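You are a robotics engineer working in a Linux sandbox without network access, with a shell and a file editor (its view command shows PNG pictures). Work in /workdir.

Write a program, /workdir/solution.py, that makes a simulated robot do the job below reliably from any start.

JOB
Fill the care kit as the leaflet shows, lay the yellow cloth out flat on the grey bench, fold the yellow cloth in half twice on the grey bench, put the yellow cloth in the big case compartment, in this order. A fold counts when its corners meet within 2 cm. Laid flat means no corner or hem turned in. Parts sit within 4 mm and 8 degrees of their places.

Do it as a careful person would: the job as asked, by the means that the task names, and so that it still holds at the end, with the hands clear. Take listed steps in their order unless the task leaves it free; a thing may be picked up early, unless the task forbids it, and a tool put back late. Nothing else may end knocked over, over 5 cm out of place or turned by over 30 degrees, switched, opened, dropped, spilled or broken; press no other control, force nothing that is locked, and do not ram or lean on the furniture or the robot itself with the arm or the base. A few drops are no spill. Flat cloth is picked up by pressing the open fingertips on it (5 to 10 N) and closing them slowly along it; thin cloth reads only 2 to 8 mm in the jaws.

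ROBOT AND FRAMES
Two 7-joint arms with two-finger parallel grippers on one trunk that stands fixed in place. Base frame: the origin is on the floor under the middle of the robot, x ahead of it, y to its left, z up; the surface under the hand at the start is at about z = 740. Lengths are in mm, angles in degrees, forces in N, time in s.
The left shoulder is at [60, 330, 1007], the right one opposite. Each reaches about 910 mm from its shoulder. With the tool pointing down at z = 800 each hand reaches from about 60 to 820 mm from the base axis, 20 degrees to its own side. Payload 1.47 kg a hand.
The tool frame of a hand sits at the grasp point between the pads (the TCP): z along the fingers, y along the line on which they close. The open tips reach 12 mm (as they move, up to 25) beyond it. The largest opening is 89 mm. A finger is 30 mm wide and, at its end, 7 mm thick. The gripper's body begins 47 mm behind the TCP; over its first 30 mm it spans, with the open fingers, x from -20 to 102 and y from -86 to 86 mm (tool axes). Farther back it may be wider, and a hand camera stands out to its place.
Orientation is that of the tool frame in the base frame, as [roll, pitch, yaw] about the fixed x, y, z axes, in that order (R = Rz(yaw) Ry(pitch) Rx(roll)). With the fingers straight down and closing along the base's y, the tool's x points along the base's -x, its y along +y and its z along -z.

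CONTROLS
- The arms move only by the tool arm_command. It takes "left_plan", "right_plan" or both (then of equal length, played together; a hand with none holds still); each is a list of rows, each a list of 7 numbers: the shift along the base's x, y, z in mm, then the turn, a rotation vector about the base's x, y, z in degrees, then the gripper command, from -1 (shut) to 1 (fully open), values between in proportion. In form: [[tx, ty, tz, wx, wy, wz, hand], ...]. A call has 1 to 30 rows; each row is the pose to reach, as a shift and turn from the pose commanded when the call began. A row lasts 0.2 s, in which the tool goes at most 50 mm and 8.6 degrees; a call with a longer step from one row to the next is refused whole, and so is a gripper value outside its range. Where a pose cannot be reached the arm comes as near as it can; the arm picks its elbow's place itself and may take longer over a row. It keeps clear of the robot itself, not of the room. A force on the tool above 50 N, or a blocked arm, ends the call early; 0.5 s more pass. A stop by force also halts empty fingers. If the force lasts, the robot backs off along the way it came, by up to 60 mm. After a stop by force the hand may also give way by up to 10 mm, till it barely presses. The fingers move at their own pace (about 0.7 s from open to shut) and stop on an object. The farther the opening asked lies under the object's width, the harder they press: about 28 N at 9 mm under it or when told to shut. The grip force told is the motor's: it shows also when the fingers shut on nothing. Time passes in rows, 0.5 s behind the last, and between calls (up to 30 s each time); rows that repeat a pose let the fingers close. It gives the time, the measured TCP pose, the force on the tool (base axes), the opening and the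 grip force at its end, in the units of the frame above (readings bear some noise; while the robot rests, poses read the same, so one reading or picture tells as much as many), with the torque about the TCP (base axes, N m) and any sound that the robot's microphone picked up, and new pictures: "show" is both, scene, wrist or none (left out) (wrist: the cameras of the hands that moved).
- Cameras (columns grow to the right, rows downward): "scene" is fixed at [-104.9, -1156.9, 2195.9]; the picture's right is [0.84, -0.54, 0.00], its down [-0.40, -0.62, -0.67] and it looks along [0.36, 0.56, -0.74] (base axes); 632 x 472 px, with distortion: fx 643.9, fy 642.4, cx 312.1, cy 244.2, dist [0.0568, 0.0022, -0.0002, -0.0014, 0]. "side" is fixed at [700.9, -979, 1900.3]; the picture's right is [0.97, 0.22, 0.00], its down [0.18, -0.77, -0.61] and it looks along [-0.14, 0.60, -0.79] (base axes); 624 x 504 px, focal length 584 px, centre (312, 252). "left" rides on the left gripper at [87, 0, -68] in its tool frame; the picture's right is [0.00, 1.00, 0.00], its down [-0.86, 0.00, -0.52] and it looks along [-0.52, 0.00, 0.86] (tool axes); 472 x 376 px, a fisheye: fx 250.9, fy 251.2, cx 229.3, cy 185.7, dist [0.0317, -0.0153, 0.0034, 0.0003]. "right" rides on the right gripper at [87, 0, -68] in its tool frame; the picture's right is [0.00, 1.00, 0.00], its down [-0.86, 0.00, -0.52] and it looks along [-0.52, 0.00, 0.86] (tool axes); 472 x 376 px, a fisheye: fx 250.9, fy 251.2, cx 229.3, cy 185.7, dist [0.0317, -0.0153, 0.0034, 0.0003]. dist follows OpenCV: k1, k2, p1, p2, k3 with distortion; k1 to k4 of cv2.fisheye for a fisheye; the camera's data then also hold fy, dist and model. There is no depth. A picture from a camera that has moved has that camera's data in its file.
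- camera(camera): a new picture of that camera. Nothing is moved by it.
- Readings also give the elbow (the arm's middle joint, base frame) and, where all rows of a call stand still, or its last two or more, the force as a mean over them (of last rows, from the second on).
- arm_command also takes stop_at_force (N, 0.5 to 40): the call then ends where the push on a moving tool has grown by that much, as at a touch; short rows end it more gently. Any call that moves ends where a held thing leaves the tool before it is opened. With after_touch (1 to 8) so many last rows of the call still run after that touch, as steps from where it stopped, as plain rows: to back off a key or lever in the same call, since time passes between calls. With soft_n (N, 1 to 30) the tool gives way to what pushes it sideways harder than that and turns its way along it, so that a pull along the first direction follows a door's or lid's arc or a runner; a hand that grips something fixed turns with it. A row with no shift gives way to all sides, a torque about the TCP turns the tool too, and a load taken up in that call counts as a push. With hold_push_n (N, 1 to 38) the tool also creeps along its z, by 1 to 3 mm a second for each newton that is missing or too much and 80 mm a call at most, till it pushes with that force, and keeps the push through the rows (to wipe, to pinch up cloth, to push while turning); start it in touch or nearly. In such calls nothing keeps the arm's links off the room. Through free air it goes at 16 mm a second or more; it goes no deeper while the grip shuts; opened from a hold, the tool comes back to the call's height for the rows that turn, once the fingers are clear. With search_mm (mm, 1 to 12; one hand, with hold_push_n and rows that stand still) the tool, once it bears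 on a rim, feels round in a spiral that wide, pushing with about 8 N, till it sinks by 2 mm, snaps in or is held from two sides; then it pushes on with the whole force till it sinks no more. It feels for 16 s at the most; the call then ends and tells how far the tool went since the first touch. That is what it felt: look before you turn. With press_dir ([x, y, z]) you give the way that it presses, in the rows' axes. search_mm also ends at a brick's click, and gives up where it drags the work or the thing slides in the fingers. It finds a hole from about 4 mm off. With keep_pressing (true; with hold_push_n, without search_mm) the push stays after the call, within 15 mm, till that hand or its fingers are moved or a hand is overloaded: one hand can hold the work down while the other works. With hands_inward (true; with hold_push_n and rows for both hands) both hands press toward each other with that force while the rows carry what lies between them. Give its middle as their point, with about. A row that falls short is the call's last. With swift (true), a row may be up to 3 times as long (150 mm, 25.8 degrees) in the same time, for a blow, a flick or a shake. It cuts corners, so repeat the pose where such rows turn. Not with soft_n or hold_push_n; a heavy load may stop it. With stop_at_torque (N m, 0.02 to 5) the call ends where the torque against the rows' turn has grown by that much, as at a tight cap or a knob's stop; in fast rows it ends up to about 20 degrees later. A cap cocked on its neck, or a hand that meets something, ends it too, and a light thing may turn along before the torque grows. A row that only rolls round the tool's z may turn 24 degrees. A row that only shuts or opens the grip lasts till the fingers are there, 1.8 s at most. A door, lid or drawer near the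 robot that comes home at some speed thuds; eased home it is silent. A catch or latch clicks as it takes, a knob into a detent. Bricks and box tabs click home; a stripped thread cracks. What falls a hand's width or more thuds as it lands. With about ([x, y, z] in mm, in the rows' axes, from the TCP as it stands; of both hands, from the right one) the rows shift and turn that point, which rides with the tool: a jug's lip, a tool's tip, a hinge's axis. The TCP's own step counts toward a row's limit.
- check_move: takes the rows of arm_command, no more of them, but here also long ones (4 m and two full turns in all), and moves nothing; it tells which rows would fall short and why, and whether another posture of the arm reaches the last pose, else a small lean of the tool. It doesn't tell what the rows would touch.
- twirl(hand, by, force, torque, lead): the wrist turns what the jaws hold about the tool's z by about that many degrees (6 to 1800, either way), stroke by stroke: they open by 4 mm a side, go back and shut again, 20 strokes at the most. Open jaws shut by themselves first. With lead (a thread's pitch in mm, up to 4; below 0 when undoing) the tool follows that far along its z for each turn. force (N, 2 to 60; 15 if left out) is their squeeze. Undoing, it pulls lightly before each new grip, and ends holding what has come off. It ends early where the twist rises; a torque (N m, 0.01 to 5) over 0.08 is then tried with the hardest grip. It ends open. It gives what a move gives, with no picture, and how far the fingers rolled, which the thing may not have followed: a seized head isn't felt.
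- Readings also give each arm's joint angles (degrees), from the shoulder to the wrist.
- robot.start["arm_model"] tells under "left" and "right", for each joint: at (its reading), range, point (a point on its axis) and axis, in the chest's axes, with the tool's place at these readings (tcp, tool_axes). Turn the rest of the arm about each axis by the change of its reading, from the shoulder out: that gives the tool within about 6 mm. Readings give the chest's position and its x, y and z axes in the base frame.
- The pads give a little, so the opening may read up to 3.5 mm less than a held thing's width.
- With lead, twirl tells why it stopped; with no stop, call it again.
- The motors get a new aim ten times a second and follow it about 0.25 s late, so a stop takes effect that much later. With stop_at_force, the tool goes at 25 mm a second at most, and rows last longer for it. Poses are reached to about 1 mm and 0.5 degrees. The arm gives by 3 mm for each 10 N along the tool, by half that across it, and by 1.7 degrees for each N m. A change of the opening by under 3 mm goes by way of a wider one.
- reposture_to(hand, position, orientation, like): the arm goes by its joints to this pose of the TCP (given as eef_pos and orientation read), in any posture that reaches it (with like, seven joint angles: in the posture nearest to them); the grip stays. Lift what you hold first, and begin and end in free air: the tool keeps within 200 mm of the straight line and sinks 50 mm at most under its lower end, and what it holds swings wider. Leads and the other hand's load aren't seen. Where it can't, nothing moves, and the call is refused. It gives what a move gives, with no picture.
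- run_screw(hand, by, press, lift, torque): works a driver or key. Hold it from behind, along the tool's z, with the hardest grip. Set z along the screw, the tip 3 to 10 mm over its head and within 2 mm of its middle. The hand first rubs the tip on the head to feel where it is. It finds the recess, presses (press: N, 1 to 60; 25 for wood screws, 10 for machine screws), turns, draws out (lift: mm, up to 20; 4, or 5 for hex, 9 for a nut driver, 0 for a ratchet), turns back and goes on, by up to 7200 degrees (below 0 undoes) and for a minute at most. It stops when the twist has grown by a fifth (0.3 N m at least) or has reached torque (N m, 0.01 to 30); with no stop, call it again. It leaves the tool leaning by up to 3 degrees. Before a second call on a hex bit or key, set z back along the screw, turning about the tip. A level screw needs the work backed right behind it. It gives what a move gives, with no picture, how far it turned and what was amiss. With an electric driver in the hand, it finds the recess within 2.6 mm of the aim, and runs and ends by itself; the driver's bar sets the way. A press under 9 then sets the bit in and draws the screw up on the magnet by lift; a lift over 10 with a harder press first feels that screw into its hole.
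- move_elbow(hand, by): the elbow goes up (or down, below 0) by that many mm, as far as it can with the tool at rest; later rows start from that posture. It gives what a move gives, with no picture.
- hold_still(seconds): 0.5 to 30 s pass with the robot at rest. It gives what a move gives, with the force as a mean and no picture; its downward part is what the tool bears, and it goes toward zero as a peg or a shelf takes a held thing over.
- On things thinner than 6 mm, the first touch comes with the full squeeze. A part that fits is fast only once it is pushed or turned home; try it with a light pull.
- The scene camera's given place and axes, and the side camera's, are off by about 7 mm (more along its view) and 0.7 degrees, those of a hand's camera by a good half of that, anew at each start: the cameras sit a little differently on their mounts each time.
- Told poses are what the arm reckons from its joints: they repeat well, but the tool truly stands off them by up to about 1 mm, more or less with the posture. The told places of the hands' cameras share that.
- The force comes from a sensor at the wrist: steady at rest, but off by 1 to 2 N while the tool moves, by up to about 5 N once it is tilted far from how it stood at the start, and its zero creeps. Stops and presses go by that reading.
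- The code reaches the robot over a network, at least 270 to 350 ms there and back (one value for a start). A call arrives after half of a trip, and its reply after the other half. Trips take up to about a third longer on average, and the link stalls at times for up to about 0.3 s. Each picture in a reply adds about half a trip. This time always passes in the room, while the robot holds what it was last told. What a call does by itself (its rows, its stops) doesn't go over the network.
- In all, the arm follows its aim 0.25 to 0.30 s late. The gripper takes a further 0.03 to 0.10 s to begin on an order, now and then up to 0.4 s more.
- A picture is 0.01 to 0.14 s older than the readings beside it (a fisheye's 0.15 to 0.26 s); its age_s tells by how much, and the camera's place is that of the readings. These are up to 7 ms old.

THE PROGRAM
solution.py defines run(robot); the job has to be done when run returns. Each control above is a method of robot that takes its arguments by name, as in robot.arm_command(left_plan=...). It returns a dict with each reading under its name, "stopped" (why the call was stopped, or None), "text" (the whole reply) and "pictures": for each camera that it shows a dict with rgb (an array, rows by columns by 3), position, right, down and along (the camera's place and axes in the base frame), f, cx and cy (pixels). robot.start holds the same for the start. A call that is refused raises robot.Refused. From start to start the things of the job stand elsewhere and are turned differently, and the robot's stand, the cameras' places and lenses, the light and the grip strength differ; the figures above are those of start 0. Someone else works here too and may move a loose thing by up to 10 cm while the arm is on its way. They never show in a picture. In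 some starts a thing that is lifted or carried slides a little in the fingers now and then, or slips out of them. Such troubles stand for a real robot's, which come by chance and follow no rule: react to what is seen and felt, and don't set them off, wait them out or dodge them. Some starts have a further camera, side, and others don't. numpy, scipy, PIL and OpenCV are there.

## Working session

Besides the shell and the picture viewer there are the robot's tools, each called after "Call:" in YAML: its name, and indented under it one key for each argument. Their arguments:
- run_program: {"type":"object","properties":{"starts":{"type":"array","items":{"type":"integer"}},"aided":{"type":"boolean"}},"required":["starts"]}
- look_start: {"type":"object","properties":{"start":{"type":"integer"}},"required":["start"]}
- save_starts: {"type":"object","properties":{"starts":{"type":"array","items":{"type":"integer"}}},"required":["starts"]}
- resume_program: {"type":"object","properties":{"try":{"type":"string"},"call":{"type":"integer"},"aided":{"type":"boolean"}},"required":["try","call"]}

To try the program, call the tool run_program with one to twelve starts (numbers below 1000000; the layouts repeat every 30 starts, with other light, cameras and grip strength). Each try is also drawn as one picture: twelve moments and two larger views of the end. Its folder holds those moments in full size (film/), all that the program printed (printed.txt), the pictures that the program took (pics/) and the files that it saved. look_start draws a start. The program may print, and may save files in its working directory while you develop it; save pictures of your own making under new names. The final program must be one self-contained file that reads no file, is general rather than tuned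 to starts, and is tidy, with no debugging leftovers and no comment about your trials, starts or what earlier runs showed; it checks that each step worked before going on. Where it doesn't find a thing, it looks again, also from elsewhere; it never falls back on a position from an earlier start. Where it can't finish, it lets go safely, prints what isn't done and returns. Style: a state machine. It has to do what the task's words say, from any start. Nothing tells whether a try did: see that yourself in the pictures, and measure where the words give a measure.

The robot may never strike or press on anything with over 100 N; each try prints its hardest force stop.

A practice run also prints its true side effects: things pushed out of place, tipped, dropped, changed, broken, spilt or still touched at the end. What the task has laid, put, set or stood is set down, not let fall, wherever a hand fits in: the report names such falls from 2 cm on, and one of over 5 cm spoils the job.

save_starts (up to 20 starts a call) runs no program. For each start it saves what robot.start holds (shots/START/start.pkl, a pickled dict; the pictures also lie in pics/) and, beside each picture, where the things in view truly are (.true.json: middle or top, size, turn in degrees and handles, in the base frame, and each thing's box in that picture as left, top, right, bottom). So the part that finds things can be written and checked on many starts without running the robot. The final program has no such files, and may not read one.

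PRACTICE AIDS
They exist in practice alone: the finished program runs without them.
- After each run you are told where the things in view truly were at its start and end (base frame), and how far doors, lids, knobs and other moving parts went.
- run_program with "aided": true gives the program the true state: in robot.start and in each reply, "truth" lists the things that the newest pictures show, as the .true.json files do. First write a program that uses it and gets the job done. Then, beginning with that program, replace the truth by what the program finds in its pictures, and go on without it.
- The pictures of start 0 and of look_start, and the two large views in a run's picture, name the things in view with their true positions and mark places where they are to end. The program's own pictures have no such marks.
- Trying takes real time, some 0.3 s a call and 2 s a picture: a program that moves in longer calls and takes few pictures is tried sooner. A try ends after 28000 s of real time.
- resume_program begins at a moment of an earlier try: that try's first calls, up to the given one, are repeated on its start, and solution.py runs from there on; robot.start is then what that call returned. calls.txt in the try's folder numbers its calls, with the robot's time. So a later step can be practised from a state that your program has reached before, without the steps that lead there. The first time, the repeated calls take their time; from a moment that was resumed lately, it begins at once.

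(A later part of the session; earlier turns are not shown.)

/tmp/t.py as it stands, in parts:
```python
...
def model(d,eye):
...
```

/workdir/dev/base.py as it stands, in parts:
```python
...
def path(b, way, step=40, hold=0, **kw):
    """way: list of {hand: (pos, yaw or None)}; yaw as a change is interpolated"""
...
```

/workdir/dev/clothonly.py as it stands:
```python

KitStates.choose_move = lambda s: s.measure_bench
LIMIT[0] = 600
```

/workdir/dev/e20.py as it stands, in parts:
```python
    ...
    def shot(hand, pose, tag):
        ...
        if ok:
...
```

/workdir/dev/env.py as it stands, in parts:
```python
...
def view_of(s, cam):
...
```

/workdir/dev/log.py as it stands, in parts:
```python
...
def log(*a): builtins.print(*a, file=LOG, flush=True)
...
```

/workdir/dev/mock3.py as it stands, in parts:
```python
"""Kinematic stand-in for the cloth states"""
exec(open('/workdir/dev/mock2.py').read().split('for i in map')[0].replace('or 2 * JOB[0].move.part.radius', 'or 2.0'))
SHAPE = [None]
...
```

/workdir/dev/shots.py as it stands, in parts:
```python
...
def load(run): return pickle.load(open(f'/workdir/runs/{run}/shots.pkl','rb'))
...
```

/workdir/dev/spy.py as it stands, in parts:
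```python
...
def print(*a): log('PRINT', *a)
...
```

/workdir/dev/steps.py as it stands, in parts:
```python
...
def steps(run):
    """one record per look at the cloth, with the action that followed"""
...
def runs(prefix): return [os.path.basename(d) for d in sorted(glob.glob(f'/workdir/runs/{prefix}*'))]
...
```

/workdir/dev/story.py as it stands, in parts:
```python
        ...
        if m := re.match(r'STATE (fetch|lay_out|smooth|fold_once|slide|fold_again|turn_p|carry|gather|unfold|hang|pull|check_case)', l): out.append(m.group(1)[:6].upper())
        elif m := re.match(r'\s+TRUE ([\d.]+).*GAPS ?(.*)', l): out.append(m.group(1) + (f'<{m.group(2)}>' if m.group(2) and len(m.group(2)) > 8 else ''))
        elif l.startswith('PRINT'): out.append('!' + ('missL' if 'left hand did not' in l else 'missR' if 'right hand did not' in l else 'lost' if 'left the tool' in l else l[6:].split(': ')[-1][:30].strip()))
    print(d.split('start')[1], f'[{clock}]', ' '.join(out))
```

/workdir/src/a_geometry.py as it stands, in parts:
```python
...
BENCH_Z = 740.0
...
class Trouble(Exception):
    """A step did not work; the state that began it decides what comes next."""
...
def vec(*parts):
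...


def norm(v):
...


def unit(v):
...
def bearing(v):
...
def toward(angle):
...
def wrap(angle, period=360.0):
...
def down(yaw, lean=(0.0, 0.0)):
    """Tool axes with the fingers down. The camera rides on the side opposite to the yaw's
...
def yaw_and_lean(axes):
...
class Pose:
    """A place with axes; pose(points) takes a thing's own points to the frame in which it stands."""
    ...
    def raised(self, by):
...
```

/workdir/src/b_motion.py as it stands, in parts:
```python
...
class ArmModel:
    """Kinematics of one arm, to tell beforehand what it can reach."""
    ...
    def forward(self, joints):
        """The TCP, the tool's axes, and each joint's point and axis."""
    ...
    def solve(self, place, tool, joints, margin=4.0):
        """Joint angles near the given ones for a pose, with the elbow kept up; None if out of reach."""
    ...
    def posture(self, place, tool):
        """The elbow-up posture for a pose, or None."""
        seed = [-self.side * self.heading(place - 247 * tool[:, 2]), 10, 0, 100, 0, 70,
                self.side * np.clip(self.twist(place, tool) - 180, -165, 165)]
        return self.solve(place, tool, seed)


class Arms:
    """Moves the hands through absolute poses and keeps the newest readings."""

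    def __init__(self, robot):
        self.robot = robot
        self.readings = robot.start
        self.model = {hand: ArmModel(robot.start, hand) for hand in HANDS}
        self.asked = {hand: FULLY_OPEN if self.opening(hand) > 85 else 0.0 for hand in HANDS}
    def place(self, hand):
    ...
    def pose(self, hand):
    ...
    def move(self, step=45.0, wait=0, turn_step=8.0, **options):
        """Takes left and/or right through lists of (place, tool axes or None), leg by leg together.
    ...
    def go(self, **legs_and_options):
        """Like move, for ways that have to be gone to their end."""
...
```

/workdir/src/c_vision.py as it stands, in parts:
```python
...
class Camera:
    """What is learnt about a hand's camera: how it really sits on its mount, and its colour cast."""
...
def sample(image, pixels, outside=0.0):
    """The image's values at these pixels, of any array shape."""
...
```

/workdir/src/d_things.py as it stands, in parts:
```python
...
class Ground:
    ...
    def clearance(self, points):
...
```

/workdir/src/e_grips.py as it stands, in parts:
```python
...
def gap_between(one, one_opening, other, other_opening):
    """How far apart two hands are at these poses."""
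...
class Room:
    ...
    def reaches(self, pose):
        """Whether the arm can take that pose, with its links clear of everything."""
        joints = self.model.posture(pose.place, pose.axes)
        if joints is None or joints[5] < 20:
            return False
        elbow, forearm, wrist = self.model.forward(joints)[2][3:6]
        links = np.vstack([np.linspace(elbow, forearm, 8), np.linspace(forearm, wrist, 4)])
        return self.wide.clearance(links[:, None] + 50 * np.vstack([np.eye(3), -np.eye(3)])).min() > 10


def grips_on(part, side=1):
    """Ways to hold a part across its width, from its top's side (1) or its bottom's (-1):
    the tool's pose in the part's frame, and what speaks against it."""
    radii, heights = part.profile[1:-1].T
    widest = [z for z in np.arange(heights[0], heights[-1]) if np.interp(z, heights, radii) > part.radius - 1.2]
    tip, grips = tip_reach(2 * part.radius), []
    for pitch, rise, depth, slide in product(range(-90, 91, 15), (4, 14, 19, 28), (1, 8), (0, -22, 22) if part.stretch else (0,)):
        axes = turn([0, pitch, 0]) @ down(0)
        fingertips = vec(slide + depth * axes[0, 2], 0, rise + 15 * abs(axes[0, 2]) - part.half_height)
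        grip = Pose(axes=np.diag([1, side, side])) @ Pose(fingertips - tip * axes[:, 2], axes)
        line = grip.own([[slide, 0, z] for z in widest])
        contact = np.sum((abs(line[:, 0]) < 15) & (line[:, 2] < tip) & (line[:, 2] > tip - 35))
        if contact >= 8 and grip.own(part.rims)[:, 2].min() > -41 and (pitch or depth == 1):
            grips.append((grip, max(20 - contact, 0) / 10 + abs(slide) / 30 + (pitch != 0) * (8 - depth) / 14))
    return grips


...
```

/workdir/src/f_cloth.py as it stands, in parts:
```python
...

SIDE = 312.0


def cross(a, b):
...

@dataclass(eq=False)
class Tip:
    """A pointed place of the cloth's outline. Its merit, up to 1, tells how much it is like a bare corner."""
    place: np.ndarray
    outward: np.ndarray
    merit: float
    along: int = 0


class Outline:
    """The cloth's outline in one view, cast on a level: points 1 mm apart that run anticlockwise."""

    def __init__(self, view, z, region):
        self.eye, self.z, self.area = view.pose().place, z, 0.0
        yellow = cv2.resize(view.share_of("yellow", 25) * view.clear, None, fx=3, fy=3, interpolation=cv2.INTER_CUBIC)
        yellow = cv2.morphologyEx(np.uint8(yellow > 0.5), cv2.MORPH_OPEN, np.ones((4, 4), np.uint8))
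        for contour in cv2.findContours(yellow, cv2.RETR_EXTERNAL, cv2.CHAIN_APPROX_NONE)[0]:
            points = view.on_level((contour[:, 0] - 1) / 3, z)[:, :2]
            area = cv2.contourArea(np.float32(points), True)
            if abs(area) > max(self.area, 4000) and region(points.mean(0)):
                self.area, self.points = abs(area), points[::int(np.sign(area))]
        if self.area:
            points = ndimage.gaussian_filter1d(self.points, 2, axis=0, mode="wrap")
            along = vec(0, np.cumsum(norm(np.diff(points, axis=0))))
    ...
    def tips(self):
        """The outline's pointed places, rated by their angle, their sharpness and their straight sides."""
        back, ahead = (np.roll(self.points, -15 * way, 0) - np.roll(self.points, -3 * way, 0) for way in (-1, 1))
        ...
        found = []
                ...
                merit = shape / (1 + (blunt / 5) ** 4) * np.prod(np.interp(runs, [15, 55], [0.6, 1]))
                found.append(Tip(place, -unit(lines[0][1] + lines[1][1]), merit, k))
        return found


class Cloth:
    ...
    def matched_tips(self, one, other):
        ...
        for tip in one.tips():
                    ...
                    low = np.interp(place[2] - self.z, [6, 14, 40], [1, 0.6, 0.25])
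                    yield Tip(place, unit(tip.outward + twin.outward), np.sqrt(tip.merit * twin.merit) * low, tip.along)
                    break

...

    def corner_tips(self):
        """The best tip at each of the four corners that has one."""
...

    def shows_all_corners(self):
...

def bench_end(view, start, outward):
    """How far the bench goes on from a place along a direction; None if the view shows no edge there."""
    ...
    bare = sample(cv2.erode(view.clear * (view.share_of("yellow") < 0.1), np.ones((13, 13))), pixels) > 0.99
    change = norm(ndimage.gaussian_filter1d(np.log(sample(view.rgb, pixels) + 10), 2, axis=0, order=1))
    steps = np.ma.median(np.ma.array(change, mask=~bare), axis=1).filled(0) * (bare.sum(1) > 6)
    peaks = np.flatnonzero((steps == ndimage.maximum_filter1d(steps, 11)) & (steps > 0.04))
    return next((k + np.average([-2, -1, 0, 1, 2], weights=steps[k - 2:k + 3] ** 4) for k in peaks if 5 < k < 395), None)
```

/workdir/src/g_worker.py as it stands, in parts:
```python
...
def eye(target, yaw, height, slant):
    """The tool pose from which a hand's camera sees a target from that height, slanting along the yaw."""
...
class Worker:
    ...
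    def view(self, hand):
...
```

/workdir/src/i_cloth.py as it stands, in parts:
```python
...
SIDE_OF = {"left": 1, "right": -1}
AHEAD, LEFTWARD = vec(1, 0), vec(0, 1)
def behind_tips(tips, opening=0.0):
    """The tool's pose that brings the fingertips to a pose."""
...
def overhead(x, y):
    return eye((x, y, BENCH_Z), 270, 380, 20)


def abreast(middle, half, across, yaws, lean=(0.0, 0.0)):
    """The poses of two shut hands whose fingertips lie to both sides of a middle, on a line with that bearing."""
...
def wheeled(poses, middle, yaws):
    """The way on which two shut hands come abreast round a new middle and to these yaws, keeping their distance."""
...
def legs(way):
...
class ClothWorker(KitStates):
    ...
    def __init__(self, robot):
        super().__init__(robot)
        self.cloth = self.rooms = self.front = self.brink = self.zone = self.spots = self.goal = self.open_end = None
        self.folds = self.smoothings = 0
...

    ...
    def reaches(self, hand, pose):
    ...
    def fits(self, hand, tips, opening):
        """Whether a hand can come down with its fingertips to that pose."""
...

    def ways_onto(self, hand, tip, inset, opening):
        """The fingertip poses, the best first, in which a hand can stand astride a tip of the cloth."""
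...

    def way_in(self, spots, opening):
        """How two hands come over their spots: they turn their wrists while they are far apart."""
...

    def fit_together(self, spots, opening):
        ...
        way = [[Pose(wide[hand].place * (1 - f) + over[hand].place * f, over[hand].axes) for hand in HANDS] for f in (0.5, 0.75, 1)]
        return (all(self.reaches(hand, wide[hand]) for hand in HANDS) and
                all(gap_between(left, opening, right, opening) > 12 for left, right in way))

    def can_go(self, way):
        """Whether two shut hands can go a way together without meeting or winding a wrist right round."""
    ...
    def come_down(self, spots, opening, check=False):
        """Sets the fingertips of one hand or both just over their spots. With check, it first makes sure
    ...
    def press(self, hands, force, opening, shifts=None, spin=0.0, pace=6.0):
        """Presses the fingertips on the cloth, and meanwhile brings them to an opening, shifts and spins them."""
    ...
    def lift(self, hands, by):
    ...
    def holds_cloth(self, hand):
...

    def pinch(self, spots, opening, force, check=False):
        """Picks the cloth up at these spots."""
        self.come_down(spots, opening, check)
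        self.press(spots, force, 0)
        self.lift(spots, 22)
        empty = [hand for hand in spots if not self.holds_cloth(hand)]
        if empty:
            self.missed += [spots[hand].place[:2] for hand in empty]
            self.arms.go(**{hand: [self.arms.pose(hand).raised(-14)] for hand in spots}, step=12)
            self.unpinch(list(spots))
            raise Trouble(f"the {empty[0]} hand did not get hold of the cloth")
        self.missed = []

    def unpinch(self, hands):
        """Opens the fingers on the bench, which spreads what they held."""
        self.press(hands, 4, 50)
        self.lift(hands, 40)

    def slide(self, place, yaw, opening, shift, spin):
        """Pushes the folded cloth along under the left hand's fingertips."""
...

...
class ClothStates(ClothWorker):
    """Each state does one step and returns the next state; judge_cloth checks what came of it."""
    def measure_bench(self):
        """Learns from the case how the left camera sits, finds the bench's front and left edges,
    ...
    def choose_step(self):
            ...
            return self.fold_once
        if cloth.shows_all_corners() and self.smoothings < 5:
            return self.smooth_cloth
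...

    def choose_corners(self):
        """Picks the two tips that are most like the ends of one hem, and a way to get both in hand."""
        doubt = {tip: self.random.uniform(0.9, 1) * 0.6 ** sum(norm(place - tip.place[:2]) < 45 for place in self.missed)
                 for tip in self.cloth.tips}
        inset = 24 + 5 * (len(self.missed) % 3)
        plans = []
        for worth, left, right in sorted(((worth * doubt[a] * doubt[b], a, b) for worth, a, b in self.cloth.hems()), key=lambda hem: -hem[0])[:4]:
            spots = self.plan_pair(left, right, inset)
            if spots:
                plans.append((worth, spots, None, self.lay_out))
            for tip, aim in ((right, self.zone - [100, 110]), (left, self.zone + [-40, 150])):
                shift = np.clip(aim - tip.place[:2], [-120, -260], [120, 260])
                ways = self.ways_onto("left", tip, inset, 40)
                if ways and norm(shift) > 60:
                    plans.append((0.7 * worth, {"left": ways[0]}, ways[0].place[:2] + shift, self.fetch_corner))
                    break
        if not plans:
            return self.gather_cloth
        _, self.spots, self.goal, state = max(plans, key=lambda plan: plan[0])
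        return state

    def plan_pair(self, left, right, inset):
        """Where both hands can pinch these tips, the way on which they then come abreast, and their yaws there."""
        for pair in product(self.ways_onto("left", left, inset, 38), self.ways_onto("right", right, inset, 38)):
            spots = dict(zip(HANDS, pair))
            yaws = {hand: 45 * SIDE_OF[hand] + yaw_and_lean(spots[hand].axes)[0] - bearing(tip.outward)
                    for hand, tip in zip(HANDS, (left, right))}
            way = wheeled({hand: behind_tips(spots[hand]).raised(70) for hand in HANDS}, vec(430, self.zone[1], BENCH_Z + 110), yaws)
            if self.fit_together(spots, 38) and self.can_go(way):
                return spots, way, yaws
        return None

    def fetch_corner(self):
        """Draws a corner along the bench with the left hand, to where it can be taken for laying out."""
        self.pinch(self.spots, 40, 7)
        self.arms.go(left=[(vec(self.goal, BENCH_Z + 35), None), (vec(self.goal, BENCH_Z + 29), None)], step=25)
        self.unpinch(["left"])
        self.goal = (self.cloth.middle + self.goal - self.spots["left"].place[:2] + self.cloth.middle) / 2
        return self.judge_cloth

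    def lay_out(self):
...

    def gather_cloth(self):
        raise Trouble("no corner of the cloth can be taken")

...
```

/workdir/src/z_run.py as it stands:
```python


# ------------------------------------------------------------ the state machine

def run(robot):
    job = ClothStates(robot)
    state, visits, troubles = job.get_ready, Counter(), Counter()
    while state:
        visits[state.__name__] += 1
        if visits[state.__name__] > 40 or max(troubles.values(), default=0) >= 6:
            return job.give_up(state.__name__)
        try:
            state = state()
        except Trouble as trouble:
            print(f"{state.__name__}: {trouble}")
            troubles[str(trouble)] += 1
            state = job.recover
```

```bash
cd /workdir; export OMP_NUM_THREADS=1; cat dev/sub.py; cat > /tmp/ed.py <<'EOF'
import sys; sys.path.insert(0,'/workdir/dev')
from sub import *
F='/workdir/src/f_cloth.py'; I='/workdir/src/i_cloth.py'
def sub(f,a,b):
    s=open(f).read(); assert s.count(a)==1,(a,s.count(a)); open(f,'w').write(s.replace(a,b))
def between(f,a,b,new):
    s=open(f).read(); i=s.index(a); j=s.index(b,i+1); open(f,'w').write(s[:i]+new+s[j:])
between(F,'@dataclass(eq=False)\nclass Tip','class Outline','''@dataclass(eq=False)
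class Tip:
    """A pointed place of the cloth's outline, with the directions in which the outline runs back and on from it.
    Its merit, up to 1, tells how much it is like a bare corner."""
    place: np.ndarray
    sides: np.ndarray
    merit: float
    along: int

    @property
    def outward(self):
        return -unit(self.sides.sum(0))

    def pinch_place(self, hem):
        """Where fingers take this tip, and the direction of the pleat that they raise there. One ply buckles
        readily only along its weave, so the pleat runs along a side; a narrow tip has more plies and is straddled."""
        along, other = self.sides[hem], self.sides[1 - hem]
        if along @ other > 0.4:
            return self.place[:2] - 24 * self.outward, -self.outward
        return self.place[:2] + (PINCH[0] * other + PINCH[1] * along) / abs(cross(along, other)), along


''')
sub(F,'SIDE = 312.0\n','SIDE = 312.0\nPINCH = [31.0, 16.0, 40.0]\n')
sub(F,'Tip(place, -unit(lines[0][1] + lines[1][1]), merit, k)','Tip(place, np.array([lines[0][1], lines[1][1]]), merit, k)')
sub(F,'unit(tip.outward + twin.outward)','unit(tip.sides + twin.sides)')
between(F,'    def corner_tips','def bench_end','''    def is_spread(self):
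        """Whether the outline is that of the whole square, short only by what wrinkles take up."""
        diagonals = norm(self.corners[:2] - self.corners[2:])
        return self.cover > 0.74 and 245 < self.lengths.min() and self.lengths.max() < SIDE + 20 and np.ptp(diagonals) < 70

    def outermost(self):
        """The points of the outline that lie farthest out toward the four corners."""
        return self.points[np.argmax(self.points @ (self.corners - self.corners.mean(0)).T, 0)]

    def hems(self):
        """Pairs of tips that may be the ends of one hem, for the left and the right hand: what each is worth,
        and whether the cloth lies behind the hem. If it lies beyond, laying it out turns it over."""
        for left, right in permutations(self.tips[:6], 2):
            span, way = (left.place - right.place)[:2], wrap(left.along - right.along, self.girth)
            if 70 < norm(span) < SIDE + 25 and unit(span)[1] > (-0.4 if way > 0 else 0.3):
                worth = left.merit * right.merit * np.interp(abs(way), [100, 260, 340, 500], [0.3, 1, 1, 0.3])
                yield worth * (1 if way > 0 else 0.5), left, right, way > 0


''')
sub(F,'change = norm(ndimage.gaussian_filter1d(np.log(sample(view.rgb, pixels) + 10), 2, axis=0, order=1))',
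      'change = norm(ndimage.gaussian_filter1d(sample(view.rgb, pixels), 2, axis=0, order=1))')
sub(F,'(steps > 0.04)','(steps > 4)')
sub(I,'eye((x, y, BENCH_Z), 270, 380, 20)','eye((x, y - 45, BENCH_Z), 270, 430, 20)')
between(I,'    def ways_onto','    def way_in','''    def ways_onto(self, hand, place, direction, opening, turns=(0, 180, -12, 12, 168, 192)):
        """The fingertip poses, the best first, in which a hand can stand astride a line through that place."""
        spots = [Pose(vec(place, BENCH_Z), down(bearing(direction) + more)) for more in turns]
        return [spot for spot in spots if self.fits(hand, spot, opening)]

''')
sub(I,'''        return (all(self.reaches(hand, wide[hand]) for hand in HANDS) and
                all(gap_between(left, opening, right, opening) > 12 for left, right in way))
''','''        if not all(self.reaches(hand, wide[hand]) for hand in HANDS):
            return False
        left, right = (self.arms.model[hand].links(*over[hand]) for hand in HANDS)
        return norm(left[:, None] - right).min() > 125 and all(gap_between(left, opening, right, opening) > 12 for left, right in way)
''')
sub('/workdir/src/b_motion.py','''        return self.solve(place, tool, seed)
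''','''        return self.solve(place, tool, seed)

    def links(self, place, tool):
        """Points along the arm from its elbow to its wrist, at a pose; None if that is out of reach."""
        joints = self.posture(place, tool)
        if joints is None or joints[5] < 20:
            return None
        elbow, forearm, wrist = self.forward(joints)[2][3:6]
        return np.vstack([np.linspace(elbow, forearm, 8), np.linspace(forearm, wrist, 4)])
''')
between('/workdir/src/e_grips.py','        joints = self.model.posture(pose.place, pose.axes)','\n\ndef grips_on','''        links = self.model.links(*pose)
        return links is not None and self.wide.clearance(links[:, None] + 50 * np.vstack([np.eye(3), -np.eye(3)])).min() > 10
''')
between(I,'    def pinch(','    def slide(','''    def pinch(self, spots, opening, force, check=False):
        """Picks the cloth up at these spots."""
        self.come_down(spots, opening, check)
        self.press(spots, force, 0)
        self.lift(spots, 22)
        empty = [hand for hand in spots if not self.holds_cloth(hand)]
        if empty:
            self.missed += [spots[hand].place[:2] for hand in empty]
            self.arms.go(**{hand: [self.arms.pose(hand).raised(-14)] for hand in spots}, step=12)
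            self.unpinch(list(spots))
            raise Trouble(f"the {empty[0]} hand did not get hold of the cloth")

    def unpinch(self, hands, shift=(0.0, 0.0)):
        """Opens the fingers on the bench, which spreads what they held."""
        self.press(hands, 4, 50, {hand: vec(shift) for hand in hands})
        self.lift(hands, 40)

''')
sub(I,'cloth.shows_all_corners() and self.smoothings < 5','cloth.is_spread() and self.smoothings < 6')
between(I,'    def choose_corners','    def gather_cloth','''    def choose_corners(self):
        """Picks the two tips that are most like the ends of one hem, and a way to get both in hand."""
        doubt = {tip: self.random.uniform(0.9, 1) * 0.7 ** sum(norm(place - tip.place[:2]) < 55 for place in self.missed)
                 for tip in self.cloth.tips}
        hems = sorted(((worth * doubt[a] * doubt[b], a, b, behind) for worth, a, b, behind in self.cloth.hems()), key=lambda hem: -hem[0])
        plans = []
        for worth, left, right, behind in hems[:4]:
            plan = self.plan_pair({"left": (left, int(not behind)), "right": (right, int(behind))})
            if plan:
                plans.append((worth, plan, self.lay_out))
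            for tip, hem, aim in ((right, int(behind), self.zone - [100, 110]), (left, int(not behind), self.zone + [-40, 150])):
                shift = np.clip(aim - tip.place[:2], [-120, -200], [120, 200])
                ways = [way for side in (hem, 1 - hem) for way in self.ways_onto("left", *tip.pinch_place(side), PINCH[2])]
                if ways and norm(shift) > 60:
                    plans.append(((0.6 if self.cloth.cover < 0.45 else 0.2) * worth, (ways[0], shift, tip.outward), self.fetch_corner))
                    break
        if not plans:
            return self.gather_cloth
        _, self.plan, state = max(plans, key=lambda plan: plan[0])
        return state

    def plan_pair(self, ends):
        """Where both hands can pinch the ends of a hem, the way on which they then come abreast, and their yaws there."""
        for pair in product(*(self.ways_onto(hand, *tip.pinch_place(hem), PINCH[2]) for hand, (tip, hem) in ends.items())):
            spots = dict(zip(HANDS, pair))
            yaws = {hand: yaw_and_lean(spots[hand].axes)[0] - bearing(tip.sides[hem]) - 90 * SIDE_OF[hand] for hand, (tip, hem) in ends.items()}
            way = wheeled({hand: behind_tips(spots[hand]).raised(70) for hand in HANDS}, vec(430, self.zone[1], BENCH_Z + 110), yaws)
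            if self.fit_together(spots, PINCH[2]) and self.can_go(way):
                return spots, way, yaws
        return None

    def fetch_corner(self):
        """Draws a corner along the bench with the left hand, to where it can be taken for laying out."""
        spot, shift, outward = self.plan
        self.pinch({"left": spot}, PINCH[2], 7)
        self.arms.go(left=[(vec(spot.place[:2] + shift, BENCH_Z + z), None) for z in (35, 29)], step=25)
        self.unpinch(["left"], 15 * outward)
        self.goal, self.missed = self.cloth.middle + shift / 2, []
        return self.judge_cloth

    def lay_out(self):
        """Takes two corners, pulls the hem between them straight, lets the cloth hang from it
        and draws it out over the bench."""
        arms, (spots, way, yaws), (x, y) = self.arms, self.plan, self.zone
        self.missed += [spot.place[:2] for spot in spots.values()]
        self.pinch(spots, PINCH[2], 7)
        arms.go(**legs(way), step=30, wait=1)
        arms.move(**legs([abreast(vec(430, y, BENCH_Z + 110), 165, 90, yaws)]), step=4, stop_at_force=1.5)
        half = (arms.place("left")[1] - arms.place("right")[1]) / 2 - 3
        arms.go(**legs([abreast(vec(225, y, BENCH_Z + 315), half, 90, yaws)]), step=30, wait=4)
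        stations = ((235, 285), (290, 240), (x - 25, 5))
        arms.go(**legs([abreast(vec(ahead, y, BENCH_Z + up), half, 90, yaws) for ahead, up in stations]), step=28, wait=1)
        self.let_go(half, yaws)
        self.goal, self.smoothings, self.missed = self.zone - [135, 0], 0, []
        return self.judge_cloth

    def let_go(self, half, yaws):
        self.unpinch(HANDS, 25 * AHEAD)

    def smooth_cloth(self):
        """Strokes the two corners that lie most too close together out to where a flat cloth has them."""
        cloth, corners = self.cloth, self.cloth.outermost()
        self.smoothings += 1
        middle = corners.mean(0)
        first = unit(sum(toward(bearing(corner - middle) - 90 * k) for k, corner in enumerate(corners)))
        outwards = np.array([toward(bearing(first) + 90 * k) for k in range(4)])
        aims = middle + outwards * (SIDE + 8) / np.sqrt(2)
        lacks = {(a, b): (norm(aims[a] - aims[b]) - norm(corners[a] - corners[b])) * self.random.uniform(0.6, 1)
                 for a, b in permutations(range(4), 2) if unit(corners[a] - corners[b])[1] > 0.4}
        for pair in sorted(lacks, key=lacks.get, reverse=True):
            ways = [self.ways_onto(hand, corners[k] - 25 * outwards[k], -outwards[k], 24, (0, 180, -25, 25)) for hand, k in zip(HANDS, pair)]
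            for spots in (dict(zip(HANDS, both)) for both in product(*ways)):
                if self.fit_together(spots, 50):
                    self.come_down(spots, 24)
                    self.press(HANDS, 3, 50, {hand: aims[k] - corners[k] for hand, k in zip(HANDS, pair)})
                    self.lift(HANDS, 40)
                    self.goal = cloth.middle
                    return self.judge_cloth
        return self.choose_corners

''')
sub(I,'self.spots = self.goal','self.plan = self.goal')
sub('/workdir/src/z_run.py','>= 6','>= 8')
EOF
python3 /tmp/ed.py
cat > dev/vary.py <<'EOF'

_R = np.random.default_rng(int(time.time() * 1000) % 100000); VAR = {}
_cc = ClothStates.choose_corners
def choose_corners(s):
    VAR['pinch'] = 'AB'[_R.integers(2)]; PINCH[:] = dict(A=(31., 16., 40.), B=(24., 12., 32.))[VAR['pinch']]
    return _cc(s)
ClothStates.choose_corners = choose_corners
_pp0 = ClothStates.plan_pair
def _plan_pair(s, ends):
    res = _pp0(s, ends)
    log('   PAIR', [(t.place.round().tolist(), round(t.merit, 2), round(bearing(t.sides[h]))) for t, h in ends.values()], 'behind' if ends['right'][1] else 'beyond',
        'OK' if res else [[round(yaw_and_lean(w.axes)[0]) for w in s.ways_onto(hand, *t.pinch_place(h), PINCH[2])] for hand, (t, h) in ends.items()])
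    if res: res[0]['left'].behind = ends['right'][1]
    return res
ClothStates.plan_pair = _plan_pair
def _let_go(s, half, yaws):
    how = 'PO'[_R.integers(2)]
    log('VAR', VAR['pinch'] + how + ('h' if s.plan[0]['left'].behind else 'y'), round(2 * half + 6))
    if how == 'P': return s.unpinch(HANDS, 25 * AHEAD)
    s.arms.asked.update(left=70.0, right=70.0)
    s.arms.go(**{h: [(s.arms.place(h) + [d, 0, z], None) for d, z in ((0, 0), (0, 0), (25, 0), (30, 50))] for h in HANDS}, step=10)
ClothStates.let_go = _let_go
EOF
sed -i "s/        elif l.startswith('PRINT')/        elif l.startswith('VAR'): out.append('(' + ','.join(l.split()[1:]) + ')')\n        elif l.startswith('PRINT')/; s/GAPS ?(.\*)', l): out.append(m.group(1) + (f'<{m.group(2)}>' if m.group(2) and len(m.group(2)) > 8 else ''))/GAPS (.*?) ?cpu', l): out.append(m.group(1) + (f'<{m.group(2)}>' if m.group(2).strip() else ''))/" dev/story.py
sed -i 's/s.spots\[.left.\].place/s.plan[0].place/' dev/mock3.py
./mk clothonly vary; python3 - <<'EOF'
exec(open('/workdir/dev/env.py').read())
import pickle
st=pickle.load(open('/workdir/shots/0/start.pkl','rb')); M={h:ArmModel(st,h) for h in HANDS}
for l,r in (((310,139,848,134),(561,144,844,-135)),((605,147,767,-145),(510,-76,767,54)),((430,65,875,270),(430,-65,875,90))):
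    L=M['left'].links(vec(l[:3]),down(l[3])); R=M['right'].links(vec(r[:3]),down(r[3])); print(norm(L[:,None]-R).min())
EOF
time python3 dev/mock3.py 0 2 3 5 6 8 10 13 14 18 21 25
```

```text
def sub(p, *pairs):
    p = '/workdir/' + p; s = open(p).read()
    for a, b in zip(pairs[::2], pairs[1::2]):
        assert a in s, (p, a)
        s = s.replace(a, b)
    open(p, 'w').write(s)
def between(p, a, b, new):
    p = '/workdir/' + p; s = open(p).read(); i = s.index(a); j = s.index(b, i) if b else len(s)
    open(p, 'w').write(s[:i] + new + s[j:])
245.04726355570048
298.9065267322248
218.53839729600705
0 [ 343. -400.] rows 1036 cpu 3 gather_cloth: no corner of the cloth can be taken | gather_cloth: no corner of the cloth can be taken | gather_cloth: no corner of the cloth can be taken | gather_cloth: no corner of the cloth can be taken | gather_cloth: no corner of the cloth can be taken | gather_cloth: no corner of the cloth can be taken | gather_cloth: no corner of the cloth can be taken | gather_cloth: no corner of the cloth can be taken | Not done: recover fetch_ fetch_ fetch_ zonezone [570.  2
2 [ 493. -350.] rows 1161 cpu 4 gather_cloth: no corner of the cloth can be taken | gather_cloth: no corner of the cloth can be taken | gather_cloth: no corner of the cloth can be taken | gather_cloth: no corner of the cloth can be taken | gather_cloth: no corner of the cloth can be taken | gather_cloth: no corner of the cloth can be taken | gather_cloth: no corner of the cloth can be taken | gather_cloth: no corner of the cloth can be taken | Not done: recover fetch_ fetch_ fetch_ fetch_ zonezone [660.  7
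3 [ 343. -250.] rows 2307 cpu 3 The job is done. fetch_ fetch_ fetch_ fetch_ lay_ou smooth smooth zonezone [570. 17
5 [ 343. -250.] rows 2041 cpu 3 The job is done. fetch_ fetch_ lay_ou smooth smooth zonezone [570. 17
6 [ 343. -350.] rows 1147 cpu 3 gather_cloth: no corner of the cloth can be taken | gather_cloth: no corner of the cloth can be taken | gather_cloth: no corner of the cloth can be taken | gather_cloth: no corner of the cloth can be taken | gather_cloth: no corner of the cloth can be taken | gather_cloth: no corner of the cloth can be taken | gather_cloth: no corner of the cloth can be taken | gather_cloth: no corner of the cloth can be taken | Not done: recover fetch_ fetch_ fetch_ fetch_ zonezone [570.  7
8 [ 443. -200.] rows 1878 cpu 2 The job is done. fetch_ lay_ou smooth smooth zonezone [636. 22
10 [ 443. -250.] rows 1113 cpu 3 gather_cloth: no corner of the cloth can be taken | gather_cloth: no corner of the cloth can be taken | gather_cloth: no corner of the cloth can be taken | gather_cloth: no corner of the cloth can be taken | gather_cloth: no corner of the cloth can be taken | gather_cloth: no corner of the cloth can be taken | gather_cloth: no corner of the cloth can be taken | gather_cloth: no corner of the cloth can be taken | Not done: recover fetch_ fetch_ fetch_ fetch_ fetch_ zonezone [660. 17
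13 [ 343. -350.] rows 1530 cpu 3 gather_cloth: no corner of the cloth can be taken | gather_cloth: no corner of the cloth can be taken | gather_cloth: no corner of the cloth can be taken | gather_cloth: no corner of the cloth can be taken | gather_cloth: no corner of the cloth can be taken | gather_cloth: no corner of the cloth can be taken | gather_cloth: no corner of the cloth can be taken | gather_cloth: no corner of the cloth can be taken | Not done: recover fetch_ fetch_ fetch_ fetch_ fetch_ fetch_ zonezone [570.  7
14 [ 343. -300.] rows 2652 cpu 4 The job is done. fetch_ fetch_ fetch_ fetch_ fetch_ lay_ou smooth smooth zonezone [570. 12
18 [ 393. -250.] rows 1831 cpu 2 The job is done. lay_ou smooth smooth zonezone [620. 17
21 [ 393. -300.] rows 1819 cpu 2 The job is done. lay_ou smooth smooth zonezone [620. 12
25 [ 343. -250.] rows 1819 cpu 2 The job is done. lay_ou smooth smooth zonezone [570. 17
real	0m34.002s
user	0m33.709s
sys	0m0.232s
```

```bash
cd /workdir; for i in 0 2 10 13 3; do grep -E "PAIR|STATE (fetch|lay)" /tmp/mock_log$i.txt | head -7 | cut -c1-220; echo; done
```

```text
   PAIR [([568.0, 227.0, 742.0], np.float64(0.35), -112), ([522.0, 111.0, 742.0], np.float64(0.28), 68)] behind [[-140, 40, -152, -128, 28, 52], [68, -112, 80, -124, -100]]
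   PAIR [([568.0, 227.0, 742.0], np.float64(0.35), -112), ([397.0, 110.0, 742.0], np.float64(0.07), 0)] behind OK
   PAIR [([522.0, 111.0, 742.0], np.float64(0.28), -180), ([397.0, 110.0, 742.0], np.float64(0.07), 0)] behind [[-180, 0, 168, -168, 12], [0, -180, -12, 12, 168, -168]]
   PAIR [([300.0, 163.0, 742.0], np.float64(0.02), 127), ([568.0, 227.0, 742.0], np.float64(0.35), -168)] behind [[127, -53, 115, 139, -65], []]
STATE fetch_corner
   PAIR [([300.0, 163.0, 742.0], np.float64(0.02), 127), ([568.0, 227.0, 742.0], np.float64(0.35), -168)] behind [[127, -53, 115, 139, -65], []]
   PAIR [([300.0, 163.0, 742.0], np.float64(0.02), -1), ([456.0, -105.0, 742.0], np.float64(0.35), 105)] beyond OK

   PAIR [([778.0, 366.0, 742.0], np.float64(0.35), -78), ([702.0, 161.0, 742.0], np.float64(0.38), 37)] behind [[-105, 75, -117, -93, 63, 87], []]
   PAIR [([806.0, 239.0, 742.0], np.float64(0.2), -143), ([702.0, 161.0, 742.0], np.float64(0.38), 37)] behind [[], []]
   PAIR [([778.0, 366.0, 742.0], np.float64(0.35), -78), ([806.0, 239.0, 742.0], np.float64(0.2), 102)] behind [[-105, 75, -117, -93, 63, 87], []]
   PAIR [([806.0, 239.0, 742.0], np.float64(0.2), -143), ([567.0, 182.0, 742.0], np.float64(0.11), 10)] behind [[], []]
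STATE fetch_corner
   PAIR [([778.0, 366.0, 742.0], np.float64(0.35), -133), ([567.0, 182.0, 742.0], np.float64(0.11), 127)] beyond [[-105, 75, -117, -93, 63, 87], []]
   PAIR [([778.0, 366.0, 742.0], np.float64(0.35), -78), ([806.0, 239.0, 742.0], np.float64(0.03), 102)] behind [[-105, 75, -117, -93, 63, 87], []]

   PAIR [([693.0, 366.0, 742.0], np.float64(0.32), -168), ([476.0, 339.0, 742.0], np.float64(0.37), 22)] behind [[-168, -180, -156], []]
   PAIR [([711.0, 487.0, 742.0], np.float64(0.35), -144), ([476.0, 339.0, 742.0], np.float64(0.37), 127)] beyond [[-121, 59, -133, -109, 47, 71], []]
   PAIR [([711.0, 487.0, 742.0], np.float64(0.35), -98), ([693.0, 366.0, 742.0], np.float64(0.32), 82)] behind [[-121, 59, -133, -109, 47, 71], []]
   PAIR [([711.0, 487.0, 742.0], np.float64(0.35), -98), ([573.0, 340.0, 742.0], np.float64(0.01), 12)] behind [[-121, 59, -133, -109, 47, 71], []]
STATE fetch_corner
   PAIR [([486.0, 399.0, 742.0], np.float64(0.99), 10), ([711.0, 487.0, 742.0], np.float64(0.35), -144)] behind [[-170, 178, -158], []]
   PAIR [([486.0, 399.0, 742.0], np.float64(0.99), 10), ([693.0, 366.0, 742.0], np.float64(0.32), 82)] behind [[-170, 178, -158], []]

   PAIR [([595.0, 262.0, 742.0], np.float64(0.63), -176), ([404.0, 265.0, 742.0], np.float64(0.3), 20)] behind [[-176, 172, -164], [20, -160, 8, 32, -172, -148]]
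   PAIR [([612.0, 372.0, 742.0], np.float64(0.35), -99), ([595.0, 262.0, 742.0], np.float64(0.63), 81)] behind [[-124, 56, -136, -112, 44, 68], []]
   PAIR [([612.0, 372.0, 742.0], np.float64(0.35), -150), ([404.0, 265.0, 742.0], np.float64(0.3), 127)] beyond OK
   PAIR [([612.0, 372.0, 742.0], np.float64(0.35), -99), ([484.0, 254.0, 742.0], np.float64(0.04), 4)] behind [[-124, 56, -136, -112, 44, 68], []]
STATE fetch_corner
   PAIR [([394.0, 310.0, 742.0], np.float64(0.19), 37), ([595.0, 262.0, 742.0], np.float64(0.63), 81)] behind [[37, -143, 25, 49, -155, -131], []]
   PAIR [([612.0, 372.0, 742.0], np.float64(0.35), -99), ([595.0, 262.0, 742.0], np.float64(0.63), 81)] behind [[-124, 56, -136, -112, 44, 68], []]

   PAIR [([658.0, 398.0, 742.0], np.float64(0.45), -90), ([658.0, 281.0, 742.0], np.float64(0.46), 90)] behind [[-90, 90, -102, -78, 78, 102], []]
   PAIR [([658.0, 398.0, 742.0], np.float64(0.45), -90), ([546.0, 247.0, 742.0], np.float64(0.16), 17)] behind [[-90, 90, -102, -78, 78, 102], []]
   PAIR [([658.0, 281.0, 742.0], np.float64(0.46), -163), ([546.0, 247.0, 742.0], np.float64(0.16), 17)] behind [[-163, -175, -151, 29], []]
   PAIR [([658.0, 281.0, 742.0], np.float64(0.46), -163), ([412.0, 306.0, 742.0], np.float64(0.01), -3)] behind [[-163, -175, -151, 29], []]
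STATE fetch_corner
   PAIR [([412.0, 306.0, 742.0], np.float64(0.01), 127), ([658.0, 398.0, 742.0], np.float64(0.35), -159)] behind [[127, -53, 115, 139, -65, -41], []]
   PAIR [([397.0, 326.0, 742.0], np.float64(0.01), 79), ([658.0, 398.0, 742.0], np.float64(0.35), -159)] behind [[79, -101, 67, 91, -113, -89], []]
```

```bash
cd /workdir; export OMP_NUM_THREADS=1; python3 - <<'EOF'
import sys; sys.path.insert(0,'dev')
from sub import *
sub('src/i_cloth.py','''        if not all(self.reaches(hand, wide[hand]) for hand in HANDS):
            return False
        left, right = (self.arms.model[hand].links(*over[hand]) for hand in HANDS)
        return norm(left[:, None] - right).min() > 125 and all(gap_between(left, opening, right, opening) > 12 for left, right in way)
''','''        return (all(self.reaches(hand, wide[hand]) for hand in HANDS) and
                all(gap_between(left, opening, right, opening) > 12 for left, right in way))
''')
sub('src/f_cloth.py','(-0.4 if way > 0 else 0.3)','(-0.1 if way > 0 else 0.2)')
sub('dev/clothonly.py','600','560')
sub('dev/vary.py','round(t.merit, 2)','round(float(t.merit), 2)')
EOF
cat > dev/t8.py <<'EOF'
exec(open('/workdir/dev/steps.py').read().split("if __name__")[0])
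for run in runs(sys.argv[1]):
    d=f'/workdir/runs/{run}'; S=pickle.load(open(d+'/shots.pkl','rb')); cam=Camera(); shots=[]
    for s in S:
        if s['name']=='left' and s['readings']['clock']>1 and cam.gain is None: view_of(s,cam)
    for l in open(d+'/log.txt'):
        if m:=re.search(r'shot(\d+)',l): shots.append(int(m.group(1)))
        if m:=re.search(r'> measure_bench.*case \[(.*?)\] mount (\[.*\])',l): cam.mount=np.array(eval(m.group(2))); c=np.array(m.group(1).split(),float); break
    v=view_of(S[shots[-1]],cam); place=vec(420,c[1]+690)
    cx,cy=np.round((c[0]-343)/50)*50+343,np.round(c[1]/50)*50
    print(run, round(place[0]+30-bench_end(v,place+[30,-50],-AHEAD)-(cx-153),1), round(place[1]-100+bench_end(v,place-[0,100],LEFTWARD)-(cy+845),1), (c[:2]-[cx,cy]).round(1))
EOF
python3 dev/t8.py 044; ./mk clothonly vary; python3 dev/mock3.py 18 21
```

```text
044_start0 -3.9 -233.9 [-0.2 -0.6]
044_start10 -4.0 3.3 [1.  0.3]
044_start13 -4.8 3.0 [ 0.1 -0.4]
044_start14 -6.0 2.9 [0.9 0.1]
044_start18 -2.7 2.3 [-0.5  0. ]
044_start2 -4.3 2.2 [-0.7 -0.6]
044_start21 -4.3 2.9 [-0.9  0. ]
044_start25 -3.8 2.8 [-0.7  0.1]
044_start3 -4.1 3.9 [-0.4 -0.3]
044_start5 -2.4 2.8 [0.1 0. ]
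044_start6 -1.3 2.8 [ 0.9 -0.5]
044_start8 -5.1 3.8 [-1.3 -0.1]
18 [ 393. -250.] rows 1967 cpu 2 The job is done. fetch_ lay_ou smooth smooth zonezone [620. 17
21 [ 393. -300.] rows 1815 cpu 2 The job is done. lay_ou smooth smooth zonezone [620. 12
```

```bash
cd /workdir; export OMP_NUM_THREADS=1; sed 's/    print(run, round.*/    print(run, bench_end(v,place+[30,-50],-AHEAD), bench_end(v,place-[0,100],LEFTWARD))/' dev/t8.py > /tmp/t8.py; sed -i '1a\
import inspect\
src=open("/workdir/src/f_cloth.py").read(); src=src[src.index("def bench_end"):]; src=src[:src.index("    return next")]+"    return [(int(k),round(float(steps[k]))) for k in peaks]"; exec(src)' /tmp/t8.py; python3 /tmp/t8.py 044
```

```text
044_start0 [(264, 46), (286, 17)] [(21, 5), (259, 38), (330, 18)]
044_start10 [(164, 41), (249, 16), (286, 14)] [(258, 40), (327, 18)]
044_start13 [(265, 45), (286, 17)] [(258, 36), (333, 19)]
044_start14 [(266, 32), (287, 12), (351, 4)] [(258, 30), (323, 18)]
044_start18 [(213, 35), (249, 18), (285, 16)] [(257, 40), (289, 4), (325, 17)]
044_start2 [(114, 35), (248, 19), (285, 17)] [(258, 43), (291, 5), (327, 21)]
044_start21 [(214, 34), (250, 18), (286, 17), (351, 5)] [(258, 39), (330, 20)]
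044_start25 [(264, 45), (286, 14)] [(258, 36), (327, 15)]
044_start3 [(264, 37), (285, 13)] [(259, 31), (335, 15)]
044_start5 [(262, 49), (285, 16)] [(258, 37), (330, 15)]
044_start6 [(261, 54), (284, 19)] [(258, 44), (293, 4), (333, 19)]
044_start8 [(165, 37), (251, 15), (286, 13)] [(259, 38), (327, 20)]
```

```bash
cd /workdir; export OMP_NUM_THREADS=1; python3 - <<'EOF'
import sys; sys.path.insert(0,'dev')
from sub import *
sub('src/f_cloth.py','(steps > 4)','(steps > 11)','return next((k + np.average([-2, -1, 0, 1, 2], weights=steps[k - 2:k + 3] ** 4) for k in peaks if 5 < k < 395), None)','return next((k - 3.0 for k in peaks if 5 < k < 395), None)')
EOF
./mk clothonly vary; python3 dev/mock3.py 21
```

```text
21 [ 393. -300.] rows 1819 cpu 2 The job is done. lay_ou smooth smooth zonezone [620. 12
```

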